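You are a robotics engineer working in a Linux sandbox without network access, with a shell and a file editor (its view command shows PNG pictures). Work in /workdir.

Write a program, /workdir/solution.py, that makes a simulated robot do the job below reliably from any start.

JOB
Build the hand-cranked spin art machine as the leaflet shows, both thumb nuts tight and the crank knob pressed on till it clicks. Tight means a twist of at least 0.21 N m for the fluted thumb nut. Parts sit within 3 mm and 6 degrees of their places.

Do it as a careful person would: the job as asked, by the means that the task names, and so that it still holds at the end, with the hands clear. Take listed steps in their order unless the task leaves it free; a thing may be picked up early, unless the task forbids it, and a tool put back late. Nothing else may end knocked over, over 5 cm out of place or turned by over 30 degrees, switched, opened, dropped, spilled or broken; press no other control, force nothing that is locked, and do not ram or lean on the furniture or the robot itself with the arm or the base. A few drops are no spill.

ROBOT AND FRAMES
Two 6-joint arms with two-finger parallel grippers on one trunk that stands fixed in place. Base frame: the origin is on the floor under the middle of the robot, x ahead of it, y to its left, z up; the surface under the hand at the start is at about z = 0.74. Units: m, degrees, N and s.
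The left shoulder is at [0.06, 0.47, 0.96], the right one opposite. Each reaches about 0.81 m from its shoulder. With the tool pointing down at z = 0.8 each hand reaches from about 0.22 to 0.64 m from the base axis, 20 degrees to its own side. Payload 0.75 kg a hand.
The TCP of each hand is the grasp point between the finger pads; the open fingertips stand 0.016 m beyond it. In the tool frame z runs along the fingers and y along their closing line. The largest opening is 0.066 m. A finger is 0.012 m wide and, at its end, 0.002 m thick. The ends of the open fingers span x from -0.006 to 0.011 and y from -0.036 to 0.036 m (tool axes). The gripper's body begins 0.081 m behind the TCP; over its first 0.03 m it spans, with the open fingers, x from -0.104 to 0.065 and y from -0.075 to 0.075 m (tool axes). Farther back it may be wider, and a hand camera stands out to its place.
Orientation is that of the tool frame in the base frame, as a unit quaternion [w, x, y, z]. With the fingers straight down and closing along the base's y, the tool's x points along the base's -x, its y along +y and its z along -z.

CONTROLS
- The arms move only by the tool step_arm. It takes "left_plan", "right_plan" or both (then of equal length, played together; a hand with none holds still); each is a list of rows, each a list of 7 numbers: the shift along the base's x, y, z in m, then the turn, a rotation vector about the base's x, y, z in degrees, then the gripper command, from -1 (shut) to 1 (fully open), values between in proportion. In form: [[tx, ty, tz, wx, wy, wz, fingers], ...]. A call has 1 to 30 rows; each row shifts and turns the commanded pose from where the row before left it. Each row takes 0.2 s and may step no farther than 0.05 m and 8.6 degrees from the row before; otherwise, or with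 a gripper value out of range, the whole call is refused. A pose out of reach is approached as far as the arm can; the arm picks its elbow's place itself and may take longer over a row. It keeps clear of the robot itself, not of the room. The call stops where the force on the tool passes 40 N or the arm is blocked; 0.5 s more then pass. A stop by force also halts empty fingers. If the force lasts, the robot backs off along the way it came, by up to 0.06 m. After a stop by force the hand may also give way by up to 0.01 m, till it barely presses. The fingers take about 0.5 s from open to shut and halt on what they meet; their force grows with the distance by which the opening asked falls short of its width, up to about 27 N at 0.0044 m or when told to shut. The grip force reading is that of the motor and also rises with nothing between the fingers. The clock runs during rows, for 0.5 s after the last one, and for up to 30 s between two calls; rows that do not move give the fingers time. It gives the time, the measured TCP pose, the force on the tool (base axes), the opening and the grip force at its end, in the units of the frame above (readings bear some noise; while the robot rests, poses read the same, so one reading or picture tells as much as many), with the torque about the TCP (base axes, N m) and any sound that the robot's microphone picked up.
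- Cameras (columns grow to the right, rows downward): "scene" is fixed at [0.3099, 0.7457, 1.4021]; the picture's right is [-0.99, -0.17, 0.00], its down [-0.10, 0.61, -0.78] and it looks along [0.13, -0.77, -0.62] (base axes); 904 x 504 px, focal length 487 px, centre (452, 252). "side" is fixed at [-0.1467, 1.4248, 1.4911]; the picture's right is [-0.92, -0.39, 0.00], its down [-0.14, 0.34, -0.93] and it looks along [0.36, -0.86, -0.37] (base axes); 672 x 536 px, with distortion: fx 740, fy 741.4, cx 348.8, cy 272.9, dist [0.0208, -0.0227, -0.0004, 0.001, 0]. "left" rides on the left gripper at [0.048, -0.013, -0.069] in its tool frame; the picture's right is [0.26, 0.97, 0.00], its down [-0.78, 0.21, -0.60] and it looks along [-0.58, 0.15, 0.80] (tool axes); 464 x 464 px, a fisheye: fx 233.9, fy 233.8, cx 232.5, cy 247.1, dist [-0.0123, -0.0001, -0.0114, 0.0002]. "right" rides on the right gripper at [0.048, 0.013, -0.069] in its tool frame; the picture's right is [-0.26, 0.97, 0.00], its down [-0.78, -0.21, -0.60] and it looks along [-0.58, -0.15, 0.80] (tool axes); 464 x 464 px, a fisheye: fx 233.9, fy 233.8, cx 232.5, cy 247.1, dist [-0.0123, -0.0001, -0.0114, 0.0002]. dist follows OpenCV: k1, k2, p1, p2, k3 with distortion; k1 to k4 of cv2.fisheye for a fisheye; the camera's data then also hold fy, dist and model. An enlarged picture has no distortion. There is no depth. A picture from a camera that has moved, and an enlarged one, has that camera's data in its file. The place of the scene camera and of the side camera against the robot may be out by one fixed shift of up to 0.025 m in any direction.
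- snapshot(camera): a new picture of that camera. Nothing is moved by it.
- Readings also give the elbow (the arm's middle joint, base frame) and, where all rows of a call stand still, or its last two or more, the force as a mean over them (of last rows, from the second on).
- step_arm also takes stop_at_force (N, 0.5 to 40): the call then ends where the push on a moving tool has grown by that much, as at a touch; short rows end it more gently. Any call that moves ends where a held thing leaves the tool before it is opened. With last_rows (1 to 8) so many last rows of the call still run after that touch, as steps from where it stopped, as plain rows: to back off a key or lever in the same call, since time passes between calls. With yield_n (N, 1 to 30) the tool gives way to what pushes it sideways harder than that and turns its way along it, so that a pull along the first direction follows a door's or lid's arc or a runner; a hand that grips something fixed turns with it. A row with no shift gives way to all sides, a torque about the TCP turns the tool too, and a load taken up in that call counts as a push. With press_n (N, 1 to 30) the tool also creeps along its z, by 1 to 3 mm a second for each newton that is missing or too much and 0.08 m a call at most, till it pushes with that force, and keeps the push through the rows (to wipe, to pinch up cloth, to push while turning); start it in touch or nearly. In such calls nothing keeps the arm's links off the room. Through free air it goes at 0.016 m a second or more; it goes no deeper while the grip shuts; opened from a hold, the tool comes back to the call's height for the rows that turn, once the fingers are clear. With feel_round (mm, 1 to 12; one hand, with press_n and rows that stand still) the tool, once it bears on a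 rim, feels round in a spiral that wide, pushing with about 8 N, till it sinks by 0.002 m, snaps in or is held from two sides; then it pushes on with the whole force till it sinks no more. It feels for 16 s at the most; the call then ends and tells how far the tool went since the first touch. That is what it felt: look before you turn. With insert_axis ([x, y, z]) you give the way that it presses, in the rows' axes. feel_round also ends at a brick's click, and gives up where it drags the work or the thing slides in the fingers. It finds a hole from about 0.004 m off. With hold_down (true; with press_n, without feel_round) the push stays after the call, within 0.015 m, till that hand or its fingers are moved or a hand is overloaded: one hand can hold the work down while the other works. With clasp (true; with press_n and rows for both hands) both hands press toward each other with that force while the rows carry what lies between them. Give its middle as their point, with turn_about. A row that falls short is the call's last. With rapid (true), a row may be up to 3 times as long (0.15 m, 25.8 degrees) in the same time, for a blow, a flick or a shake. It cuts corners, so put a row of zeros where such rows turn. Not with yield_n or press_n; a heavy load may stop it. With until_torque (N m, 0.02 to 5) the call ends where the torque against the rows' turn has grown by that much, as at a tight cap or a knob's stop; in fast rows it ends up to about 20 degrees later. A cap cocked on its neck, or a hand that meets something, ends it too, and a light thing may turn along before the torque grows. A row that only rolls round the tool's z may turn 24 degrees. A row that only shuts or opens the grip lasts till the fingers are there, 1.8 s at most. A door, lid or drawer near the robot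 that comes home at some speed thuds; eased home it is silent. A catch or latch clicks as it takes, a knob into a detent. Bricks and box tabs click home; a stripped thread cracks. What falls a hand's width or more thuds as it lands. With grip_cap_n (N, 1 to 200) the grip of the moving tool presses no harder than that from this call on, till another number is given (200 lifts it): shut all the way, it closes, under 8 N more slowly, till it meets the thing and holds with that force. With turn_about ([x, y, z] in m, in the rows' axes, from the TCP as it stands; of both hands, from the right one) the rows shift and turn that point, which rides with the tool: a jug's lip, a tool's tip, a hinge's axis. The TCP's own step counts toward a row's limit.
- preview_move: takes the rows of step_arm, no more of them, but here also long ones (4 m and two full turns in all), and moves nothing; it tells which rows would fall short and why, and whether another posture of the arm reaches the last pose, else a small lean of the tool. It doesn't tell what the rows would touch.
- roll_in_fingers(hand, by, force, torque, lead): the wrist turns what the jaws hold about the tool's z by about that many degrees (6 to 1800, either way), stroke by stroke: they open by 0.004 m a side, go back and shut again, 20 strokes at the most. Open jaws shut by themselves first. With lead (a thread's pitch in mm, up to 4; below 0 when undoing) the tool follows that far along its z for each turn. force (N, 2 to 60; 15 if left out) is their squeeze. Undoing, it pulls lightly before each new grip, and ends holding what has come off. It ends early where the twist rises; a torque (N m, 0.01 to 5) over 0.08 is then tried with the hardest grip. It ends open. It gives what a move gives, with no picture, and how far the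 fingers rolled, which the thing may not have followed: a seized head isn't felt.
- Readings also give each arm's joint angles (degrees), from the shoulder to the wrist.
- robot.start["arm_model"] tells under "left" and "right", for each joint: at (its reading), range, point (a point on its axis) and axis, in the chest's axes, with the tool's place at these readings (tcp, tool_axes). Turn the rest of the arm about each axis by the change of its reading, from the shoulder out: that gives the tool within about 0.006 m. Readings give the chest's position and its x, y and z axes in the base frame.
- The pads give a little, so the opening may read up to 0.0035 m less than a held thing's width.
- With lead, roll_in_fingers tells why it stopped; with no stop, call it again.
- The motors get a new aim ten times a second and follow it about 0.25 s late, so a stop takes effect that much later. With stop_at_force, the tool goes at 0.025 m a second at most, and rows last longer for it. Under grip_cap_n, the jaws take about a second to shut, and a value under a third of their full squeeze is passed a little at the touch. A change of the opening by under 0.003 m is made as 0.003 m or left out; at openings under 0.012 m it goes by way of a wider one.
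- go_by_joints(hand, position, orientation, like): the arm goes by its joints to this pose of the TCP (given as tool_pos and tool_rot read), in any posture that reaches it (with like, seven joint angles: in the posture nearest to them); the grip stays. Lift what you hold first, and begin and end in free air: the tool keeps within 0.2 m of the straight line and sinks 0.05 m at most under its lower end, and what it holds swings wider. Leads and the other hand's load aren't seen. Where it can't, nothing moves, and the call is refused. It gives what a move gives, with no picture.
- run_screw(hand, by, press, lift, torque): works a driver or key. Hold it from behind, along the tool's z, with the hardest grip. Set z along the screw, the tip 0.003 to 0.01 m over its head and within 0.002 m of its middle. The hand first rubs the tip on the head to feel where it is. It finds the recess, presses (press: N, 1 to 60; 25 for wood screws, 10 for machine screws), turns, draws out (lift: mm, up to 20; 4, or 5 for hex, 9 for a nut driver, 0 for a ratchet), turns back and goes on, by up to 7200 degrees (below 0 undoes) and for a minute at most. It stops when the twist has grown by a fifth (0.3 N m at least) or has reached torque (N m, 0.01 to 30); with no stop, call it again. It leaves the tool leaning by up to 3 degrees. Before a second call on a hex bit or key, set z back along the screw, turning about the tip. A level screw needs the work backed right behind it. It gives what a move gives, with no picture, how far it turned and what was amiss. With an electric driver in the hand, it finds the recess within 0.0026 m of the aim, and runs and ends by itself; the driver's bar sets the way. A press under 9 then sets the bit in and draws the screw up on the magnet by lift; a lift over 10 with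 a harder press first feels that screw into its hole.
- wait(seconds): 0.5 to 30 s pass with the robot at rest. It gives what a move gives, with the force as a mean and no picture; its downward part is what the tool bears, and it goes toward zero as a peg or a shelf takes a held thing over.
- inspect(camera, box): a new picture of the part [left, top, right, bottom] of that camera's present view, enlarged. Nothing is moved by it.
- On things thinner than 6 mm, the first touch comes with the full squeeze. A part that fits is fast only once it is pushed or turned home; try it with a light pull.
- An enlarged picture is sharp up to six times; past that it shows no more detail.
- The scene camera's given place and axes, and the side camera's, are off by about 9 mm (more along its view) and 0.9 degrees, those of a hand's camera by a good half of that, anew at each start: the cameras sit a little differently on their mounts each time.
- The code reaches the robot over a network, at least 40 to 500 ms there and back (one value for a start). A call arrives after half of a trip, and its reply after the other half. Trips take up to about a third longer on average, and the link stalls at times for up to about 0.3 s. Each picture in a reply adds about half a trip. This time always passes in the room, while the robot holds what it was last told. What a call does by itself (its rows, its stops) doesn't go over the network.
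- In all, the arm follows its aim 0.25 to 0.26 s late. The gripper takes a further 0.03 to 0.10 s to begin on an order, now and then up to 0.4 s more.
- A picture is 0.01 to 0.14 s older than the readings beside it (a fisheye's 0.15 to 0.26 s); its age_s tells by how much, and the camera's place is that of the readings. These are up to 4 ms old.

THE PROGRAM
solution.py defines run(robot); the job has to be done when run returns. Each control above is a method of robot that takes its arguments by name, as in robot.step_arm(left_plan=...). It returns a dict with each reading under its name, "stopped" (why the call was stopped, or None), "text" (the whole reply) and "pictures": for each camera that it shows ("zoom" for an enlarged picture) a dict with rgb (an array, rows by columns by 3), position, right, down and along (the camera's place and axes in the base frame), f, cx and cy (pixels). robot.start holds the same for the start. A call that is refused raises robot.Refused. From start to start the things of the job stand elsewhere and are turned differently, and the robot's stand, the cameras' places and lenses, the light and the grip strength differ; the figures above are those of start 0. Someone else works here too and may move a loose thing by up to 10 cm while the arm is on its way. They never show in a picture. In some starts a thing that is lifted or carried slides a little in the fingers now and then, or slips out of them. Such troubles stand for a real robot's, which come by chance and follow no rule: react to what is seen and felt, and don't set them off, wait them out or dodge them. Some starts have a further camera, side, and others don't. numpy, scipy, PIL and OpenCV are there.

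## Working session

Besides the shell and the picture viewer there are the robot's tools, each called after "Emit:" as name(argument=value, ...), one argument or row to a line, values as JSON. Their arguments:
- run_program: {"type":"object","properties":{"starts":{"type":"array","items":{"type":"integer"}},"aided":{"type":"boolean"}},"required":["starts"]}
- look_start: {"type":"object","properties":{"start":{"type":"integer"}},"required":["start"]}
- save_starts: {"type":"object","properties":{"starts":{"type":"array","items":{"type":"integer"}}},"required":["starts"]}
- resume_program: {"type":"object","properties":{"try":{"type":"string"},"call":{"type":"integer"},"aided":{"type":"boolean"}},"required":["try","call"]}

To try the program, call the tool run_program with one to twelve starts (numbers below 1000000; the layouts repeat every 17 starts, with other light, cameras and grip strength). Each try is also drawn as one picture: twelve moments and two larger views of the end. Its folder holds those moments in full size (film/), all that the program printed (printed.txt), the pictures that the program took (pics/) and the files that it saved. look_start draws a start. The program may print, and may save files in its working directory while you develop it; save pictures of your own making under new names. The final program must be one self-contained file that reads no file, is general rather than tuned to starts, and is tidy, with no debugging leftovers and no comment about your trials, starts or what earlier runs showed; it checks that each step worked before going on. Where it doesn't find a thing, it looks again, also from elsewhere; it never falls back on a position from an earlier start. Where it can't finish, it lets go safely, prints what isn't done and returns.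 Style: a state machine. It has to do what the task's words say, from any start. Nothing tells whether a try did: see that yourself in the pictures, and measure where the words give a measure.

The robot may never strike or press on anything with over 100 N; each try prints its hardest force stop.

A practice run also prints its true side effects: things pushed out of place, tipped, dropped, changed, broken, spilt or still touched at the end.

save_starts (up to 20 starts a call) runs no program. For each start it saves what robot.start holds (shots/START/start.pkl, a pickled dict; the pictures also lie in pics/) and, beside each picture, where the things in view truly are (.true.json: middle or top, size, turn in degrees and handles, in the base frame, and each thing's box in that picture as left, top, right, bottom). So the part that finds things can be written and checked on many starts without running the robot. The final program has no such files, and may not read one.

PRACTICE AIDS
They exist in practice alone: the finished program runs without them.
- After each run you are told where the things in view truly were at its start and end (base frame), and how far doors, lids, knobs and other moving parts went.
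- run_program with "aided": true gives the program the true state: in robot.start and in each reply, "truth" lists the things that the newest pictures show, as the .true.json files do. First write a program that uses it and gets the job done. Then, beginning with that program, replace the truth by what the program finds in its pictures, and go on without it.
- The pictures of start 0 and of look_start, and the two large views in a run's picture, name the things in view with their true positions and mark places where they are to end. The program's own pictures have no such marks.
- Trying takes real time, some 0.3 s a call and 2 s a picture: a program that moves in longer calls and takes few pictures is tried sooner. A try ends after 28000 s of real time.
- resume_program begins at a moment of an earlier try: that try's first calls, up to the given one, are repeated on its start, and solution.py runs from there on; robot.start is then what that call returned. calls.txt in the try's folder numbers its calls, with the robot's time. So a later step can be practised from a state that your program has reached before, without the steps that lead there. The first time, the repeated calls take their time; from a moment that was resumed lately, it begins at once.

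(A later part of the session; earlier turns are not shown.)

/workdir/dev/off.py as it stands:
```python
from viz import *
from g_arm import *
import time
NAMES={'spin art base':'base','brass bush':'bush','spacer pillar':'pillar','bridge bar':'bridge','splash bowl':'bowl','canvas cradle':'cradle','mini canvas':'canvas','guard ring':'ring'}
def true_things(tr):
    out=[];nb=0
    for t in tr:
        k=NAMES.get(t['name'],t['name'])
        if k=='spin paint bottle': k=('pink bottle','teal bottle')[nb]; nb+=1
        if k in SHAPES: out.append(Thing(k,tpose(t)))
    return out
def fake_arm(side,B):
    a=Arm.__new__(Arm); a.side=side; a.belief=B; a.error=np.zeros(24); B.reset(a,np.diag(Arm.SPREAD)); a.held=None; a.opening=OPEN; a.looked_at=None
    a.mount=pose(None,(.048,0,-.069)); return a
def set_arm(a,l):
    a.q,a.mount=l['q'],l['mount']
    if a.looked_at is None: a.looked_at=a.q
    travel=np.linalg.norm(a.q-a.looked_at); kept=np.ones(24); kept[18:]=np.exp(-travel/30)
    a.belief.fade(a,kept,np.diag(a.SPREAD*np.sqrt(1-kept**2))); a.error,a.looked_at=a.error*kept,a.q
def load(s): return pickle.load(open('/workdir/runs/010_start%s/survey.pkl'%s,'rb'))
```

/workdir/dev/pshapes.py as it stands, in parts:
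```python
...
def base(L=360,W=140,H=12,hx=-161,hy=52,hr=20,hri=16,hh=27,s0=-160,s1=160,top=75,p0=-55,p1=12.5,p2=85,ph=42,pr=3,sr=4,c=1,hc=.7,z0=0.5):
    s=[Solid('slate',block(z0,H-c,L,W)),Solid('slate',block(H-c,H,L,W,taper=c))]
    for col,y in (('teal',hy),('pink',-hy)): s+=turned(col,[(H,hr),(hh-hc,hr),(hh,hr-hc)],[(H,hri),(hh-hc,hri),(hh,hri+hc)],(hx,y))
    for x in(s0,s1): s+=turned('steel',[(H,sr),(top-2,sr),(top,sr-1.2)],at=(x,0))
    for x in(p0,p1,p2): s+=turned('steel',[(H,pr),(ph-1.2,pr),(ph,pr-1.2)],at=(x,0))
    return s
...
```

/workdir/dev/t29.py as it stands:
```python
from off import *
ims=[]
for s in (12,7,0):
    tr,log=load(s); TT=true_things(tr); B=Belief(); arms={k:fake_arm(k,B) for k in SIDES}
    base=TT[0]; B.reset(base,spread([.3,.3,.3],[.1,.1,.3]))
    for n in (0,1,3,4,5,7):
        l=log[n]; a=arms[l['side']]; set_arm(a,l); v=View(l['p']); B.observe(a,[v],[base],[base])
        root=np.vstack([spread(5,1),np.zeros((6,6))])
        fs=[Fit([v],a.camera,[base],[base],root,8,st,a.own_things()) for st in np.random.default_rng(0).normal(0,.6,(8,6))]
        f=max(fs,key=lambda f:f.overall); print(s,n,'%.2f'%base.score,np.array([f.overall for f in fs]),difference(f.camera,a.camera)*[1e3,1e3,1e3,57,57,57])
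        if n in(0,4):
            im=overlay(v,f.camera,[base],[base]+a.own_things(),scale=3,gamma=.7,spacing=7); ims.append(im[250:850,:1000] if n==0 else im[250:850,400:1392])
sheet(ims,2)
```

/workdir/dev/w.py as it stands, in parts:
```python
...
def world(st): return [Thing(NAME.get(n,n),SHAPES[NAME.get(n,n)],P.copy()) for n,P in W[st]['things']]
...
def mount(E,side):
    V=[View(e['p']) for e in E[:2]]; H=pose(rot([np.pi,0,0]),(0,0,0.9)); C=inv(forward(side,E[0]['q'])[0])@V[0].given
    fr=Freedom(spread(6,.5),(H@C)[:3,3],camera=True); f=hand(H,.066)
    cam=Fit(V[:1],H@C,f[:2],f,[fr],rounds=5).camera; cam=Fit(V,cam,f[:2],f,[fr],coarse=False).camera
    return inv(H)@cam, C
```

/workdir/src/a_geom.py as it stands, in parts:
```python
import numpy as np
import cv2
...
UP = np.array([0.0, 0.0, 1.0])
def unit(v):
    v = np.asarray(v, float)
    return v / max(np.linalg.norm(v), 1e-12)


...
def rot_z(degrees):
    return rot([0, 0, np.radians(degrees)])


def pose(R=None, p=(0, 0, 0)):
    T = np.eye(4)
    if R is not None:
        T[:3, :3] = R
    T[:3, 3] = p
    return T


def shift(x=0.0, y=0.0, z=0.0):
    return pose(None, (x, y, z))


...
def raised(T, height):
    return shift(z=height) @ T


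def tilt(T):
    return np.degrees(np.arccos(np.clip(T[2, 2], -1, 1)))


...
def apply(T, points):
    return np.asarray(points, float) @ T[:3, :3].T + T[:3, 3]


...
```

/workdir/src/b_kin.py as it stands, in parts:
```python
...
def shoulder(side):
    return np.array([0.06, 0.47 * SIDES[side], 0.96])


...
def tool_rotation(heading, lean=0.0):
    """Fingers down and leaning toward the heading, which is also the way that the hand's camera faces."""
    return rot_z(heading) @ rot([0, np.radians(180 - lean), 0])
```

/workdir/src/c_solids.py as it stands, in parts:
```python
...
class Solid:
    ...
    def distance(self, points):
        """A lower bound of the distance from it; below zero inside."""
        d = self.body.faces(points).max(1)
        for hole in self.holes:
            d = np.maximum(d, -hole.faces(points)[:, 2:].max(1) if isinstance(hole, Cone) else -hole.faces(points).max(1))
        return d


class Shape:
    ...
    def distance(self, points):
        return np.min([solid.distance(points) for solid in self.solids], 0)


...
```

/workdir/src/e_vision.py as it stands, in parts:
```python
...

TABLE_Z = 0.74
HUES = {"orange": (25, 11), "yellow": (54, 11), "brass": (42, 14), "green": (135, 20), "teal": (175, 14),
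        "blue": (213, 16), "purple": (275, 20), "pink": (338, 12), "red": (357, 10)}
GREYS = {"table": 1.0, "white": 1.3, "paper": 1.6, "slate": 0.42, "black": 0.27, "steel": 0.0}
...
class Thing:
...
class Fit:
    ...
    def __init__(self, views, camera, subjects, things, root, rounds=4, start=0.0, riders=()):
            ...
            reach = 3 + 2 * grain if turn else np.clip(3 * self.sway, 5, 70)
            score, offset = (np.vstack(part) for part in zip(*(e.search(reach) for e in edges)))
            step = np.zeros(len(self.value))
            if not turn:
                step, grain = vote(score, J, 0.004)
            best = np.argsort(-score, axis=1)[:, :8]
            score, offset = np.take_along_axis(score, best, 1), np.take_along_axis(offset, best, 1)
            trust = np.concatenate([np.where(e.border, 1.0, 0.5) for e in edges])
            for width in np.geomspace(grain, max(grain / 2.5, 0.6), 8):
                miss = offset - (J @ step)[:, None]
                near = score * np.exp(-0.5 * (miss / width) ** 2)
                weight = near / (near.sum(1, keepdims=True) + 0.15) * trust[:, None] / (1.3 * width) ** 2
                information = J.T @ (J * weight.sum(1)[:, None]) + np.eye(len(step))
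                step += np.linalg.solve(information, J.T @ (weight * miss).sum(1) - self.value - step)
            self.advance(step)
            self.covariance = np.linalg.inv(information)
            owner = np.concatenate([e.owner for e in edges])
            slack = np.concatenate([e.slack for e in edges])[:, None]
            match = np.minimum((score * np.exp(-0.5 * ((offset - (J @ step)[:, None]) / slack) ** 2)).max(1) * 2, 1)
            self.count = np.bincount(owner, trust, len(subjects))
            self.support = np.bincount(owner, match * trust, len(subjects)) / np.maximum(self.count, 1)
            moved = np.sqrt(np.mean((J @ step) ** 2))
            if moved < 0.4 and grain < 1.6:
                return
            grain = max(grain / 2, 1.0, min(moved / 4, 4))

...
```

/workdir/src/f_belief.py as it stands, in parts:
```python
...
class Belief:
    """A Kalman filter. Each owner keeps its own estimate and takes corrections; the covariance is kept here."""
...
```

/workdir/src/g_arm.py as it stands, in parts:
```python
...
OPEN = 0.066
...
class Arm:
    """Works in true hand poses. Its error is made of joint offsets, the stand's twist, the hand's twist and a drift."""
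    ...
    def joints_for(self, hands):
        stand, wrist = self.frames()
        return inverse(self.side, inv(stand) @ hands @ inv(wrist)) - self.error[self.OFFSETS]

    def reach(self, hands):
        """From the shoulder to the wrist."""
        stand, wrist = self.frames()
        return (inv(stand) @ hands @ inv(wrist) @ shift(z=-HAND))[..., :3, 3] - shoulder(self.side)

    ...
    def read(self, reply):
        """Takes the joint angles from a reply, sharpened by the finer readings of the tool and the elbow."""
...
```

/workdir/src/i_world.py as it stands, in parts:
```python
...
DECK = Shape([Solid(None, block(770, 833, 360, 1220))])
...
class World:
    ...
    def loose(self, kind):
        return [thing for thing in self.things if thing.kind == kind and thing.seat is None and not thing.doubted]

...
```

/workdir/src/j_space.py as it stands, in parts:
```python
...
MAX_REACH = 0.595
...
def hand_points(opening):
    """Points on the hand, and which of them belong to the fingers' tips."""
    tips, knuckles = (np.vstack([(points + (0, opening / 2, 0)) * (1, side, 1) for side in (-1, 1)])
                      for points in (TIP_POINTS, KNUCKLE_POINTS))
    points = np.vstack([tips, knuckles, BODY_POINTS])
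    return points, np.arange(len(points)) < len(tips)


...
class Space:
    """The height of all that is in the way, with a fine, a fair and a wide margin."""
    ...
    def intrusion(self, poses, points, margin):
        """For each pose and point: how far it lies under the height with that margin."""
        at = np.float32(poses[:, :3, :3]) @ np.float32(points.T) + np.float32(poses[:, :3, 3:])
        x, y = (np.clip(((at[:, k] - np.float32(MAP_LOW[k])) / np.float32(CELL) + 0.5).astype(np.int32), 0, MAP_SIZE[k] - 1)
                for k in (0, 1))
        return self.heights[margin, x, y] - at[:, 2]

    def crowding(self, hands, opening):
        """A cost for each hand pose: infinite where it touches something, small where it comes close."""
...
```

View /workdir/dev/m.png

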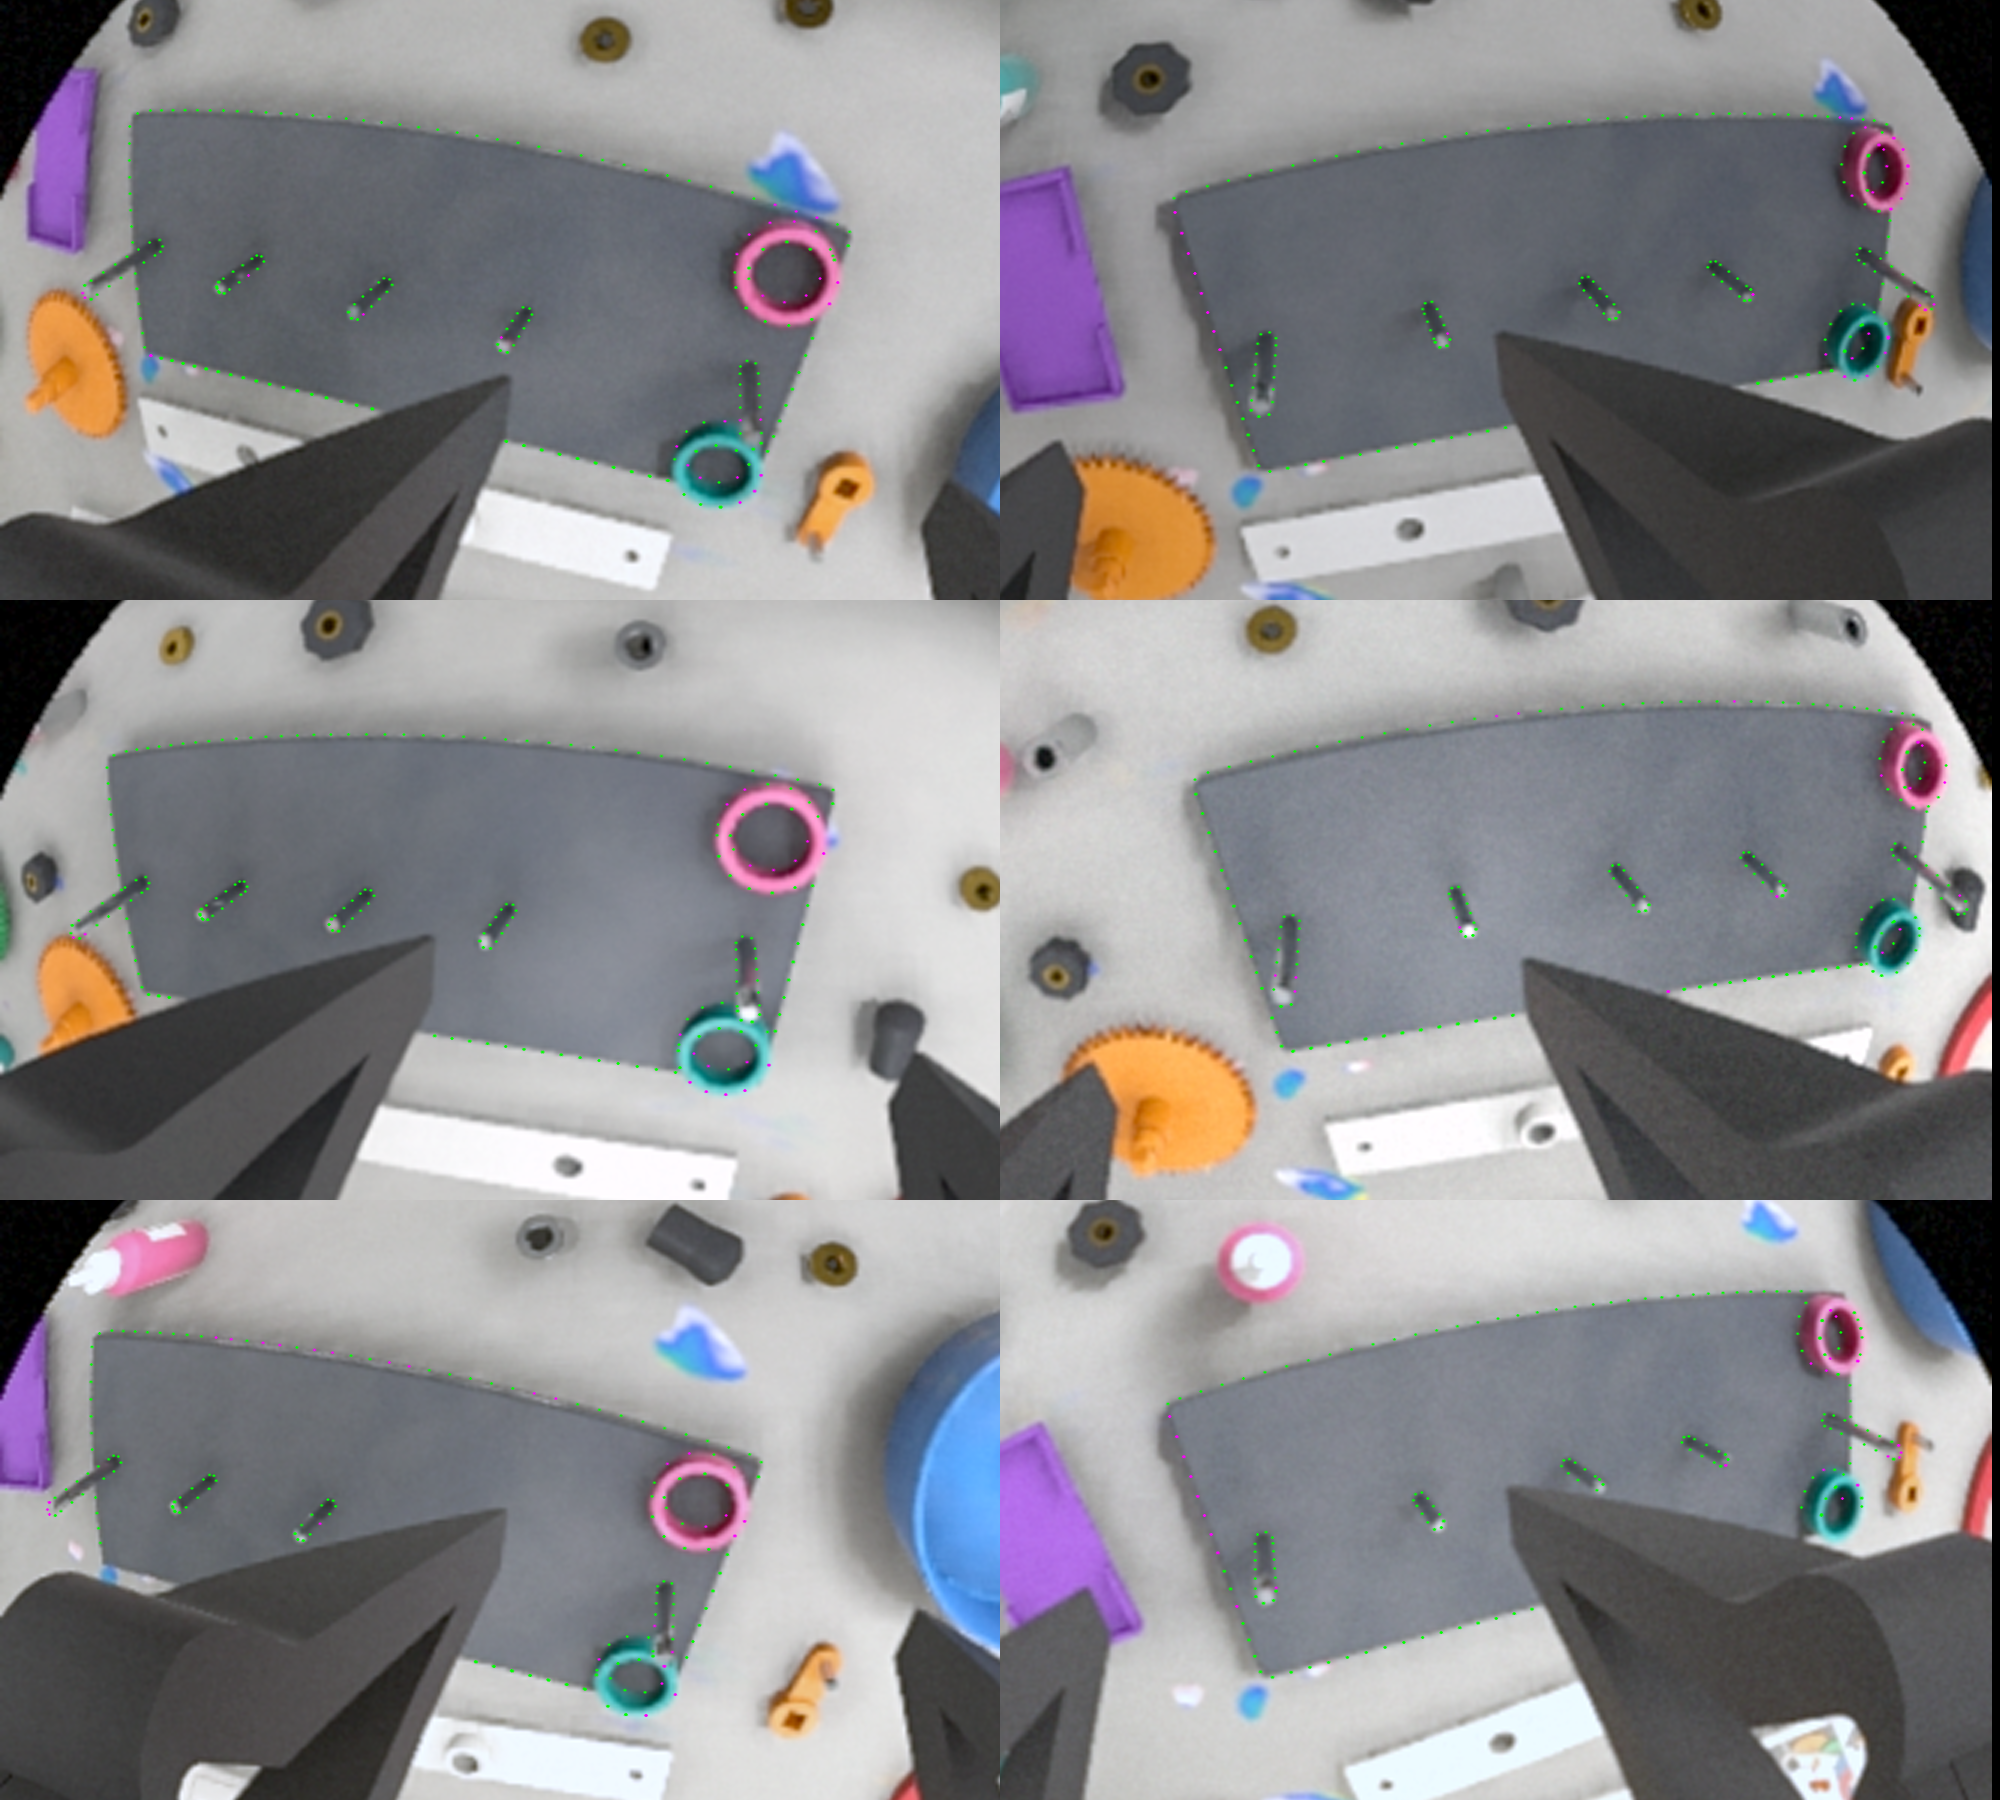

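```bash
cd /workdir; python - <<'E'
p='src/e_vision.py'; s=open(p).read()
s=s.replace('''            for width in np.geomspace(grain, max(grain / 2.5, 0.6), 8):
                miss = offset - (J @ step)[:, None]
                near = score * np.exp(-0.5 * (miss / width) ** 2)
                weight = near / (near.sum(1, keepdims=True) + 0.15) * trust[:, None] / (1.3 * width) ** 2
''','''            owner = np.concatenate([e.owner for e in edges])
            self.count = np.bincount(owner, trust, len(subjects))
            share = trust * np.minimum(INDEPENDENT_EDGES / self.count[owner], 1)
            for width in np.geomspace(grain, max(grain / 2.5, 0.6), 8):
                miss = offset - (J @ step)[:, None]
                near = score * np.exp(-0.5 * (miss / width) ** 2)
                weight = near / (near.sum(1, keepdims=True) + 0.15) * share[:, None] / (0.5 + 0.4 * width) ** 2
''')
s=s.replace('''            owner = np.concatenate([e.owner for e in edges])
            slack =''','''            slack =''').replace('''            self.count = np.bincount(owner, trust, len(subjects))
            self.support =''','''            self.support =''')
s=s.replace("TABLE_Z = 0.74\n","TABLE_Z = 0.74\nINDEPENDENT_EDGES = 20\n")
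open(p,'w').write(s)
E
cd dev; OMP_NUM_THREADS=1 python t29.py | cut -c1-12,55- & OMP_NUM_THREADS=1 python t28.py 0 10 16 20 12 7 > o28; wait; cat o28
```

```text
12 0 0.92 [011 -1.13 -0.15 -0.25 -0.08]
12 1 0.81 [00.16  0.48 -1.86 -0.17  0.08 -0.65]
12 3 0.92 [02.08  1.41  0.86  0.06 -0.03  0.28]
12 4 0.82 [00.44  0.12 -0.22 -0.01 -0.08 -0.01]
12 5 0.97 [00.2  -0.38 -2.09  0.02  0.04  0.09]
12 7 0.90 [01.96 -2.14  2.33 -0.06  0.02 -0.11]
7 0 0.92 [0..55  0.31 -0.44 -0.06 -0.12 -0.  ]
7 1 0.74 [0..63  0.3  -1.11 -0.12 -0.08 -0.3 ]
7 3 0.94 [0..12  1.69  1.01  0.08 -0.04  0.35]
7 4 0.94 [0..2   0.58  0.09 -0.08 -0.02 -0.05]
7 5 0.99 [0..05  0.14 -0.02  0.04 -0.02 -0.08]
7 7 0.97 [0..64 -1.3   2.35  0.04  0.21  0.02]
0 0 0.85 [0..32  0.21  0.05 -0.03  0.05 -0.02]
0 1 0.94 [0..69  0.74 -0.14 -0.19  0.45 -0.15]
0 3 0.97 [0..58  0.52  1.2  -0.    0.04 -0.03]
0 4 0.79 [0..22 -1.29 -0.58  0.17 -0.01  0.07]
0 5 0.92 [0..01 -0.88 -3.11  0.06  0.02  0.22]
0 7 0.82 [0..03 -5.67 -0.22 -0.76 -0.42 -0.29]
808 289 174
0 base True leaf 0 False leaf 1 True missing ['pink bottle'] zooms [11] 9.0 s
    base 81/0.0, bowl 83/4.1, knob 100, bush 100/3.9, bush 90/4.0, pillar 96/3.1, bush 94/3.0, crank arm 100, bridge 75/1.3 y179, ring 90/3.7, pillar 93/4.8, cradle 87/7.6 y179, double gear 30/8.5!!, crank gear 79/4.9, nut 95, nut 85, teal bottle 70/7.1, spindle gear 86/5.4, canvas 100/9.2 y180!!
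10 base True leaf 0 False leaf 1 True doubt 4 ['knob'] missing ['bush'] zooms [17] 9.5 s
    base 84/0.0, bowl 92/2.9, bush 100/1.5, nut 75, knob 90, pillar 89/1.9, pillar 98/1.5, bush 94/2.6, knob 2, bridge 99/1.0 y0, ring 90/1.5, crank arm 77, canvas 100/2.7 y-179, pink bottle 84/2.1, cradle 86/1.9 y-0, crank gear 83/3.5, teal bottle 52/2.2, nut 83, double gear 79/3.1, spindle gear 80/2.7
16 base True leaf 0 False leaf 1 True missing ['teal bottle'] zooms [13] 9.7 s
    base 92/0.0, bowl 84/1.2, bush 98/1.7, nut 89, knob 99, bush 100/1.4, crank arm 84, bridge 91/1.2 y0, ring 90/1.1, cradle 90/1.7 y180, pink bottle 75/1.3, crank gear 91/2.8, pillar 100/1.6, pillar 92/0.8, bush 62/1.7, nut 92, spindle gear 89/2.3, canvas 100/2.2 y-0, double gear 87/1.7, knob 76
20 base True leaf 0 False leaf 1 True missing ['pillar'] zooms [14] 10.5 s
    base 83/0.0, bowl 84/4.1, crank gear 69/7.9, bush 96/3.0, knob 97, bush 91/1.6, pillar 100/2.1, ring 87/6.4, crank arm 69, canvas 94/6.3 y1, teal bottle 66/6.0, nut 84, bush 85/4.6, nut 93, bridge 0/7.5 y-0, double gear 88/9.9!!, spindle gear 87/8.7!!, cradle 94/6.2 y-0, pink bottle 78/7.3, knob 66
12 base True leaf 0 False leaf 1 True missing ['nut'] zooms [13] 9.0 s
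    base 90/0.0, crank gear 100/2.0, bush 92/1.3, bush 75/2.2, bush 100/2.0, crank arm 74, knob 85, bridge 0/2.5 y0, ring 86/2.6, pillar 65/2.0, bowl 86/1.3, canvas 100/2.0 y0, cradle 89/1.4 y-0, pink bottle 70/1.4, teal bottle 60/1.1, nut 86, knob 95, pillar 82/1.0, double gear 85/2.0, spindle gear 85/2.5
7 base True leaf 0 True doubt 1 ['knob'] doubt 2 ['knob', 'crank arm', 'crank arm'] doubt 3 ['knob'] doubt 5 ['double gear'] doubt 6 ['double gear', 'spindle gear', 'cradle', 'teal bottle'] doubt 7 ['double gear', 'pink bottle', 'nut', 'teal bottle'] missing ['pink bottle', 'canvas'] zooms [22] 11.1 s
    base 31/0.0, bowl 9/15.2!!, bush 100/1.8, bush 1/1.8, nut 93, bush 100/0.6, pillar 100/2.8, bridge 99/17.0 y-3!!, ring 91/17.2!!, crank arm 81, bush 99/18.4!!, knob 93, crank gear 2/18.6!!, pink bottle 8/0.7, pillar 76/0.4, cradle 93/29.3 y178!!, spindle gear 9/16.8!!, teal bottle 90/13.0!!, double gear 82/17.5!!, nut 96, knob 53
```

View /workdir/dev/m.png

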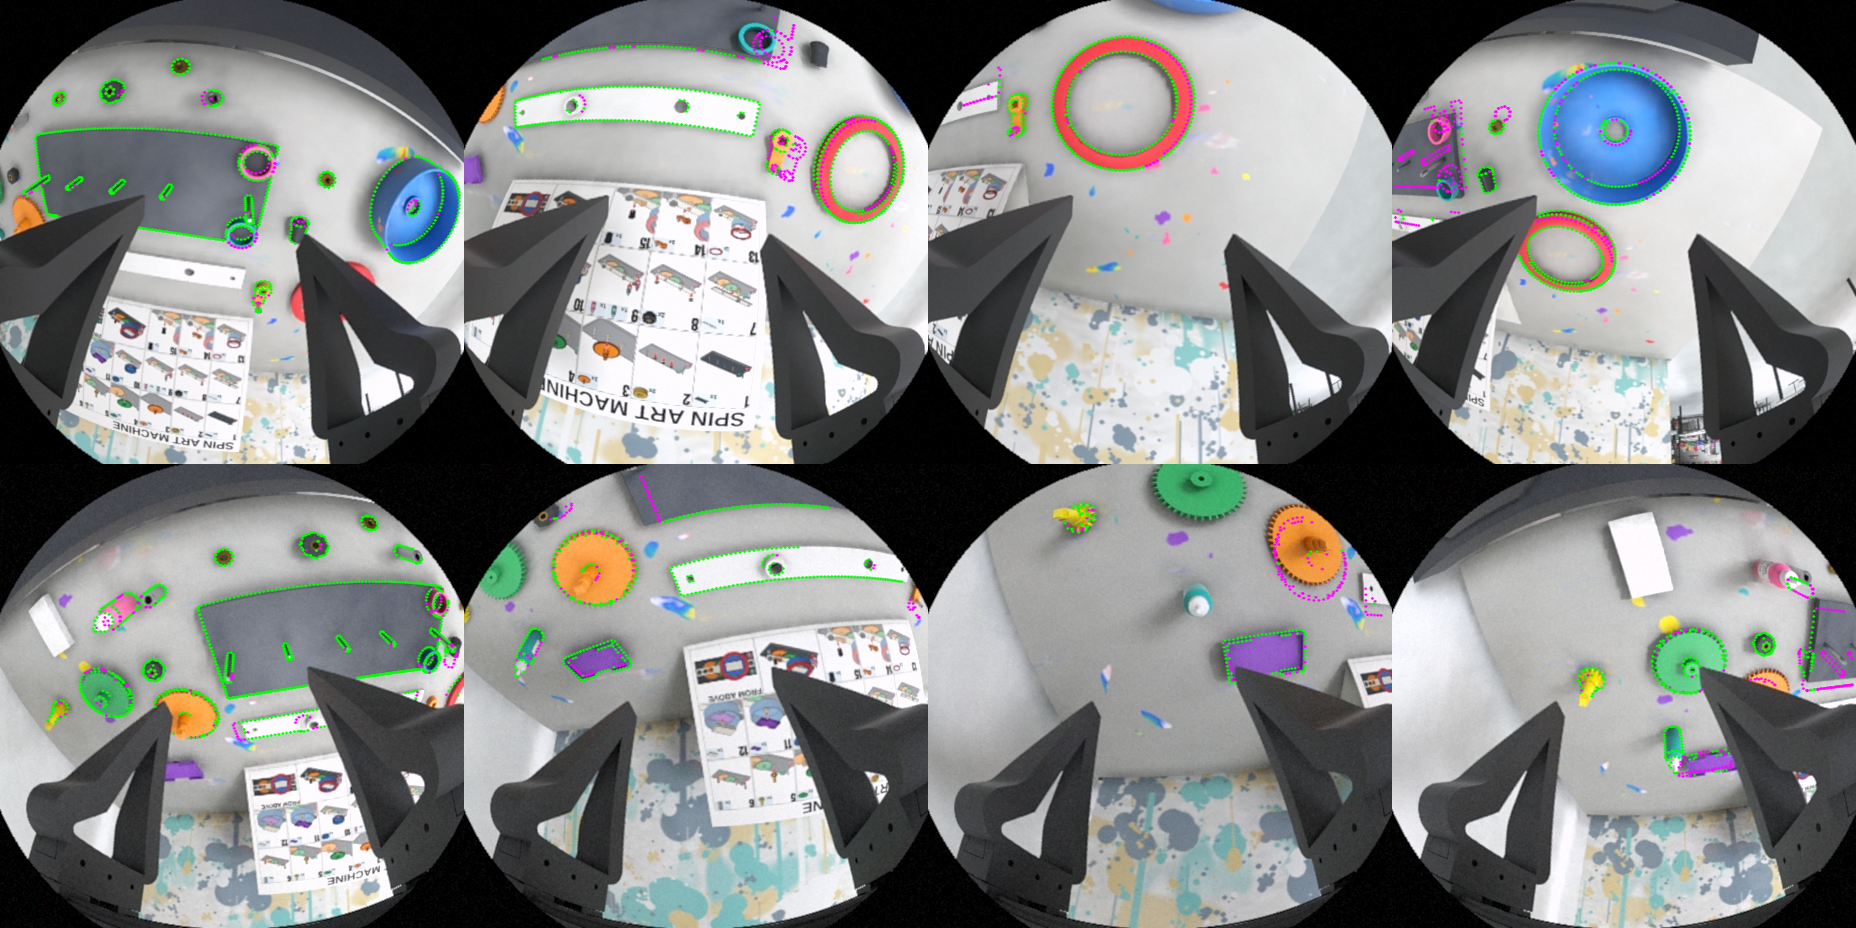

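```bash
cd /workdir; cat > src/k_plan.py <<'E'
from j_space import *


# ---------------------------------------------------------------- choosing grasps and places

TIP, PAD = 0.016, np.array([0.0007, 0.0, 0.012])
ROLL_AXIS = -Arm.FINGER_FRAME[0, 3]
ANY_WAY, LENGTHWISE = range(0, 360, 15), (0, 180)
LEANS = (0, 4, 8, 14, 20, 27, 35, 45, 55, 65, 90)
HOVER = 0.05
# Where a part may be held (mm): x and the height of the finger tips, its width there, the headings, a cost.
HOLDS = {"bush": [(0, 1.5, 19.9, ANY_WAY, 0)],
         "pillar": [(0, 22, 18, ANY_WAY, 0)],
         "crank gear": [(0, 13, 21.7, ANY_WAY, 0)],
         "double gear": [(0, 19.5, 21.8, ANY_WAY, 0)],
         "spindle gear": [(0, 19.5, 21.9, ANY_WAY, 0)],
         "bridge": [(-3, 1.5, 45.2, LENGTHWISE, 0), (SPINDLE_X, 9.8, 28, ANY_WAY, 1.0)],
         "nut": [(0, 5, 30, ANY_WAY, 0)],
         "teal bottle": [(0, 65, 18.8, ANY_WAY, 0)],
         "pink bottle": [(0, 65, 18.8, ANY_WAY, 0)],
         "bowl": [(0, 7.7, 36.4, ANY_WAY, 0)],
         "cradle": [(0, 9, 57.4, LENGTHWISE, 0)],
         "canvas": [(0, 4, 49.6, LENGTHWISE, 0)],
         "ring": [(76.85, 5, 19.7, ANY_WAY, 0)],
         "crank arm": [(0, 3, 27.7, (-30, -15, 0, 15, 30, 150, 165, 180, 195, 210), 0)],
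         "knob": [(0, 6, 21.6, ANY_WAY, 0)]}


def opening_for(width):
    return np.minimum(width + 0.014, OPEN)


@functools.lru_cache(None)
def grasps_of(kind):
    """Hand poses in a part's frame, with the part's width and a cost for each."""
    found = []
    for x, height, width, headings, cost in HOLDS[kind]:
        points, tips = hand_points(opening_for(width / 1e3))
        for lean in sorted({*LEANS, *(-lean for lean in LEANS)}):
            slant = np.radians(abs(lean))
            pad = PAD * (0, 1, 1) + (ROLL_AXIS, 0, 0) if kind == "nut" else PAD
            up = height / 1e3 + 0.004 * np.cos(slant) + 0.005 * np.sin(slant)
            for k, heading in enumerate(headings):
                middle = rot_z(heading) @ (0, x / 1e3, up) if kind == "ring" else (x / 1e3, 0, up)
                grasp = pose(tool_rotation(heading, lean), middle) @ shift(*-pad)
                if k == 0 or kind in OBLONG:
                    free = SHAPES[kind].distance(apply(grasp, points[~tips])).min() > 0.003
                if free:
                    found.append((grasp, width / 1e3, cost + (lean / 60) ** 2 + abs(lean) * 0.5 * (kind == "nut")))
    return tuple(np.array(column) for column in zip(*found))


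def strain(arm, hands):
    """A cost for each hand pose: infinite where the arm can't take it, large where it is awkward."""
    q, out = arm.joints_for(hands), arm.reach(hands)
    length = np.linalg.norm(out, axis=1)
    possible = ((q > JOINT_LOW + 8) & (q < JOINT_HIGH - 8)).all(1) & (q[:, 4] > 22) & (np.abs(q[:, 3]) < 110) \
        & (length < MAX_REACH) & (np.linalg.norm(out[:, :2], axis=1) > 0.14) & (hands[:, 2, 2] < -0.4)
    cost = 1 + hands[:, 2, 2] + 0.3 * np.clip((length - 0.565) / 0.03, 0, 1) ** 2 + 0.1 * (q[:, 5] / 120) ** 2 \
        + 0.3 * (q[:, 3] / 60) ** 2
    return np.where(possible, cost, np.inf)


def rate(space, arm, places, grasps, widths, rise):
    """The cost of each grasp at each place of the part, where the hand must also be able to rise."""
    hands = (np.array(places)[:, None] @ grasps).reshape(-1, 4, 4)
    widths = np.tile(widths, len(places))
    cost = strain(arm, hands) + strain(arm, raised(hands, rise))
    for width in np.unique(widths):
        rows = np.flatnonzero(np.isfinite(cost) & (widths == width))
        _, first, same = np.unique(np.rint(hands[rows, :3].reshape(-1, 12) * 2e3), axis=0, return_index=True, return_inverse=True)
        if len(rows):
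            cost[rows] += space.crowding(hands[rows[first]], opening_for(width))[same.ravel()]
    return cost.reshape(len(places), -1)


class Move:
    """One arm takes a part with one grasp and brings it to a goal: its seat, or a spot on the table."""

    def __init__(self, cost, arm, part, grasp, width, goal, final):
        self.cost, self.arm, self.part, self.grasp, self.width = cost, arm, part, grasp, width
        self.goal, self.final = goal, final


def plan(world, part, goals, goal_costs, rise):
    """The cheapest move of a part to one of the goals, or else to a spot from where it can get there."""
    space, arms = Space(world, without=part), list(world.arms.values())
    grasps, widths, costs = grasps_of(part.kind)
    level = np.abs((part.pose @ grasps)[:, 2, 1]) < 0.2
    grasps, widths, costs = grasps[level], widths[level], costs[level]
    picks, puts, moves = {}, {}, []
    for arm in arms:
        turn = np.abs(arm.joints_for(raised(part.pose @ grasps, HOVER)) - arm.q).max(1)
        picks[arm] = rate(space, arm, [part.pose], grasps, widths, HOVER)[0] + costs + np.minimum(turn / 150, 0.3)
        puts[arm] = 1.5 * rate(space, arm, goals, grasps, widths, rise) + np.array(goal_costs)[:, None]
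        total = picks[arm] + puts[arm]
        k, g = np.unravel_index(np.argmin(total), total.shape)
        moves.append(Move(total[k, g], arm, part, grasps[g], widths[g], goals[k], True))
    best = min(moves, key=lambda move: move.cost)
    if best.cost > 3.5:
        best = min([best, *detours(world, space, part, goals, goal_costs, rise, picks, grasps, widths)], key=lambda move: move.cost)
    return best if np.isfinite(best.cost) else None


def cheapest(costs, count=30):
    order = np.argsort(costs)[:count]
    return order[np.isfinite(costs[order])]


def detours(world, space, part, goals, goal_costs, rise, picks, grasps, widths):
    """Moves to free spots on the table, each with the cost of the whole way to a goal."""
    later, later_widths, later_costs = grasps_of(part.kind)
    puts = {arm: (1.5 * rate(space, arm, goals, later, later_widths, rise) + np.array(goal_costs)[:, None]).min(0) + later_costs
            for arm in picks}
    firsts = {arm: cheapest(picks[arm], 100) for arm in picks}
    seconds = {arm: cheapest(puts[arm], 100) for arm in picks}
    yaws = ANY_WAY if part.kind in OBLONG or tilt(part.pose) > 20 else (0,)
    for spot in free_spots(world, space, part, yaws, [arm for arm in picks if len(firsts[arm]) or len(seconds[arm])]):
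        onward = min(np.min(rate(space, arm, [spot], later[g], later_widths[g], HOVER)[0] + puts[arm][g], initial=np.inf)
                     for arm, g in seconds.items())
        for arm, g in firsts.items():
            if len(g) and np.isfinite(onward):
                total = picks[arm][g] + rate(space, arm, [spot], grasps[g], widths[g], HOVER)[0]
                k = g[np.argmin(total)]
                yield Move(total.min() + onward + 1.5, arm, part, grasps[k], widths[k], spot, False)


def free_spots(world, space, part, yaws, arms, count=40):
    """Poses of a part, upright on the table and clear of all else, as near to the arms as may be."""
    grid = np.mgrid[-0.17:0.26:0.03, -0.45:0.46:0.03].reshape(2, -1).T + world.base.pose[:2, 3]
    grid = grid[grid[:, 0] > 0.22]
    spots = np.array([pose(rot_z(angle), (*place, TABLE_Z)) for place in grid for angle in yaws])
    outline = part.shape.points[::len(part.shape.points) // 150 + 1] * (1, 1, 0) + 0.024 * UP
    spots = spots[(space.intrusion(spots, outline, 2).max(1) < 0)
                  & (apply_all(spots, outline)[..., 0].min(1) > world.base.pose[0, 3] - 0.2)]
    far = np.max([np.linalg.norm(spots[:, :2, 3] - shoulder(arm.side)[:2], axis=1) for arm in world.arms.values()], 0)
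    far += np.random.default_rng(len(spots)).uniform(0, 0.08, len(spots))
    return spots[np.argsort(far)[:count]]


def apply_all(poses, points):
    return points @ poses[:, :3, :3].transpose(0, 2, 1) + poses[:, None, :3, 3]


def viewpoint(space, arm, point, distance, heading, lean=0):
    """The free hand pose nearest to this heading and lean from which the camera looks at the point."""
    ways = np.mgrid[-90:91:15, 0:51:5].reshape(2, -1).T
    behind = unit([-0.08, 0, 1]) * distance + arm.mount[:3, 3]
    hands = np.array([pose(tool_rotation(heading + turn, slant), point) @ shift(*-behind) for turn, slant in ways])
    cost = np.isinf(strain(arm, hands) + space.crowding(hands, OPEN)) * 1e9 + (ways[:, 0] / 2) ** 2 + (ways[:, 1] - lean) ** 2
    return hands[np.argmin(cost)] if cost.min() < 1e9 else None
E
sed -i 's/^import numpy as np$/import functools\n\nimport numpy as np/' src/a_geom.py
cat > dev/t30.py <<'E'
from off import *
from k_plan import *
def world_of(s):
    import json,glob
    st=pickle.load(open('/workdir/shots/%d/start.pkl'%s,'rb')); seen={}
    for f in glob.glob('/workdir/shots/%d/pics/*.true.json'%s):
        j=json.load(open(f)); j=j['things'] if isinstance(j,dict) else j
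        if len(j)>len(seen): seen=j
    W=World.__new__(World); W.belief=Belief(); W.arms={k:fake_arm(k,W.belief) for k in SIDES}; W.things=[Thing("deck", shift(), DECK)]+true_things(seen); W.base=[t for t in W.things if t.kind=='base'][0]
    for a in W.arms.values(): a.q=a.joints_for(pose(tool_rotation(0),(0.25,0.42*SIDES[a.side],1.03)))
    W.things.append(Thing('leaflet',pose(rot_z(-90),W.base.pose[:3,3]+(.215,0,0))))
    return W
ST=[('bush',85,0,16,24,40),('bush',12,0,16,24,40),('bush',-56,0,16,24,40),('crank gear',85,0,24,4,35),('double gear',12,0,24,24,35),('spindle gear',-56,0,24,4,35),('pillar',158,0,16,24,70),('pillar',-158,0,16,24,70),('bridge',0,0,57,1,45),('nut',158,0,65,24,20),('nut',-158,0,65,24,20),('teal bottle',-158,50,16,24,25),('pink bottle',-158,-50,16,24,25),('bowl',-56,0,65,24,40),('cradle',-56,0,81.3,2,25),('canvas',-56,0,98.3,2,20),('ring',-56,0,108.6,24,20),('crank arm',85,0,65.5,1,25),('knob',123,0,75.2,24,30)]
if __name__=='__main__':
  for s in map(int,sys.argv[1:]):
    W=world_of(s); b=W.base.pose; t0=time.time(); out=[]
    for k,at in (('nut',b@shift(.1,-.13)),('nut',b@shift(.24,-.1)),('crank arm',b@shift(-.215,.1)@pose(rot_z(90))),('knob',b@shift(-.03,-.13)@pose(rot_z(s*50))@RESTS['knob'][1])): W.things.append(Thing(k,at))
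    for kind,x,y,z,n,rise in ST:
        goals=[b@pose(rot_z(360*k/n),np.array([x,y,z])/1e3) for k in range(n)]; txt=kind+':'
        for it in range(3):
            ms=[m for m in (plan(W,p,goals,np.zeros(n),rise/1e3) for p in W.loose(kind)) if m]
            if not ms: txt+='NONE' if W.loose(kind) else '-'; break
            m=min(ms,key=lambda m:m.cost); txt+='%s%s%.0f/%.0f(%.1f)'%('' if m.final else 'via',m.arm.side[0].upper(),180-tilt(m.part.pose@m.grasp),180-tilt(m.goal@m.grasp),m.cost)
            m.part.pose=m.goal
            if m.final: m.part.seat=np.eye(4); break
        out.append(txt)
    print(s,b[:2,3],'%.0fs'%(time.time()-t0),' '.join(out),flush=True)
E
cd dev; export OMP_NUM_THREADS=1; python t30.py 0 1 2 3 > o1.txt 2>&1 & python t30.py 4 5 7 12; wait; cat o1.txt
```

```text
4 [ 0.45 -0.06] 6s bush:R4/4(1.9) bush:R4/4(2.1) bush:R8/8(2.7) crank gear:R0/0(0.3) double gear:R0/0(0.3) spindle gear:R14/14(0.5) pillar:R0/0(1.8) pillar:L0/0(1.8) bridge:NONE nut:R0/0(0.3) nut:viaR0/0(3.4)L0/0(0.3) teal bottle:viaR0/0(1.9)L8/8(0.4) pink bottle:R27/27(1.5) bowl:L14/14(1.3) cradle:NONE canvas:R14/14(1.0) ring:L4/4(0.4) crank arm:viaL4/4(4.5)R0/0(0.6) knob:NONE
5 [ 0.47 -0.01] 5s bush:R0/0(1.8) bush:L20/20(2.6) bush:NONE crank gear:R8/8(0.4) double gear:R14/14(0.7) spindle gear:R27/27(1.7) pillar:R0/0(1.8) pillar:viaR4/4(3.7)L4/4(1.8) bridge:NONE nut:R0/0(0.3) nut:viaR0/0(3.6)L0/0(0.3) teal bottle:viaR0/0(1.9)L4/4(0.3) pink bottle:R45/45(2.8) bowl:L8/8(1.0) cradle:viaR4/4(4.2)L14/14(1.9) canvas:R35/35(3.3) ring:L14/14(0.6) crank arm:viaL0/0(3.0)R4/4(0.4) knob:NONE
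7 [0.36 0.09] 5s bush:L0/0(1.7) bush:R20/20(3.8) bush:NONE crank gear:R0/0(0.3) double gear:R14/14(0.8) spindle gear:R35/35(2.2) pillar:R4/4(2.5) pillar:L0/0(2.0) bridge:L8/8(1.0) nut:R0/0(0.5) nut:NONE teal bottle:viaR0/0(2.0)L0/0(0.3) pink bottle:L35/35(2.0) bowl:L0/0(0.8) cradle:NONE canvas:R35/35(3.5) ring:L0/0(0.3) crank arm:L4/4(1.6) knob:NONE
12 [0.38 0.  ] 4s bush:L20/20(2.5) bush:L14/14(3.1) bush:R20/20(3.8) crank gear:R0/0(0.3) double gear:R0/0(0.3) spindle gear:R14/14(0.6) pillar:R27/27(3.0) pillar:NONE bridge:L20/20(2.9) nut:R0/0(0.5) nut:NONE teal bottle:viaR4/4(1.9)L0/0(0.3) pink bottle:R35/35(2.0) bowl:L0/0(0.8) cradle:R20/20(2.5) canvas:R14/14(1.2) ring:L4/4(0.4) crank arm:viaL8/8(4.5)R0/0(1.5) knob:NONE
0 [ 0.5 -0.1] 6s bush:R0/0(1.7) bush:R4/4(1.8) bush:R20/20(2.1) crank gear:R20/20(0.9) double gear:R4/4(0.3) spindle gear:R14/14(0.7) pillar:R0/0(1.8) pillar:L8/8(3.0) bridge:NONE nut:R0/0(0.6) nut:viaR8/8(11.6)L8/8(4.8) teal bottle:viaR0/0(2.6)L27/27(1.1) pink bottle:R27/27(1.7) bowl:L27/27(2.4) cradle:R14/14(2.8) canvas:R14/14(1.4) ring:L27/27(1.2) crank arm:NONE knob:R52/35(4.3)
1 [0.42 0.03] 5s bush:R0/0(2.0) bush:L4/4(1.7) bush:L4/4(2.0) crank gear:R0/0(0.3) double gear:R8/8(0.6) spindle gear:R27/27(1.5) pillar:R14/14(2.0) pillar:L4/4(1.9) bridge:L27/27(3.1) nut:R0/0(0.3) nut:viaR8/8(8.9)L0/0(0.4) teal bottle:viaR0/0(1.9)L0/0(0.3) pink bottle:R45/45(3.1) bowl:L4/4(0.8) cradle:R27/27(3.4) canvas:R27/27(2.7) ring:L0/0(0.3) crank arm:viaL20/20(3.0)R4/4(0.5) knob:NONE
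2 [ 0.38 -0.05] 5s bush:R4/4(2.9) bush:L14/14(3.4) bush:NONE crank gear:R0/0(0.3) double gear:R0/0(0.3) spindle gear:R4/4(0.3) pillar:R8/8(2.2) pillar:L14/14(2.0) bridge:L27/27(3.1) nut:R0/0(0.3) nut:NONE teal bottle:R35/35(2.1) pink bottle:L20/20(0.7) bowl:L4/4(0.9) cradle:R4/4(0.9) canvas:R8/8(0.8) ring:L4/4(0.3) crank arm:NONE knob:NONE
3 [ 0.48 -0.02] 4s bush:R4/4(1.8) bush:R14/14(2.0) bush:R27/27(2.9) crank gear:R0/0(0.3) double gear:R14/14(0.5) spindle gear:R27/27(1.5) pillar:R27/27(2.8) pillar:L0/0(1.8) bridge:NONE nut:R0/0(0.3) nut:viaR0/0(2.3)L0/0(0.3) teal bottle:viaR0/0(1.8)L8/8(0.4) pink bottle:R45/45(2.7) bowl:L14/14(1.1) cradle:R27/27(3.5) canvas:R27/27(3.0) ring:L4/4(0.4) crank arm:NONE knob:NONE
```

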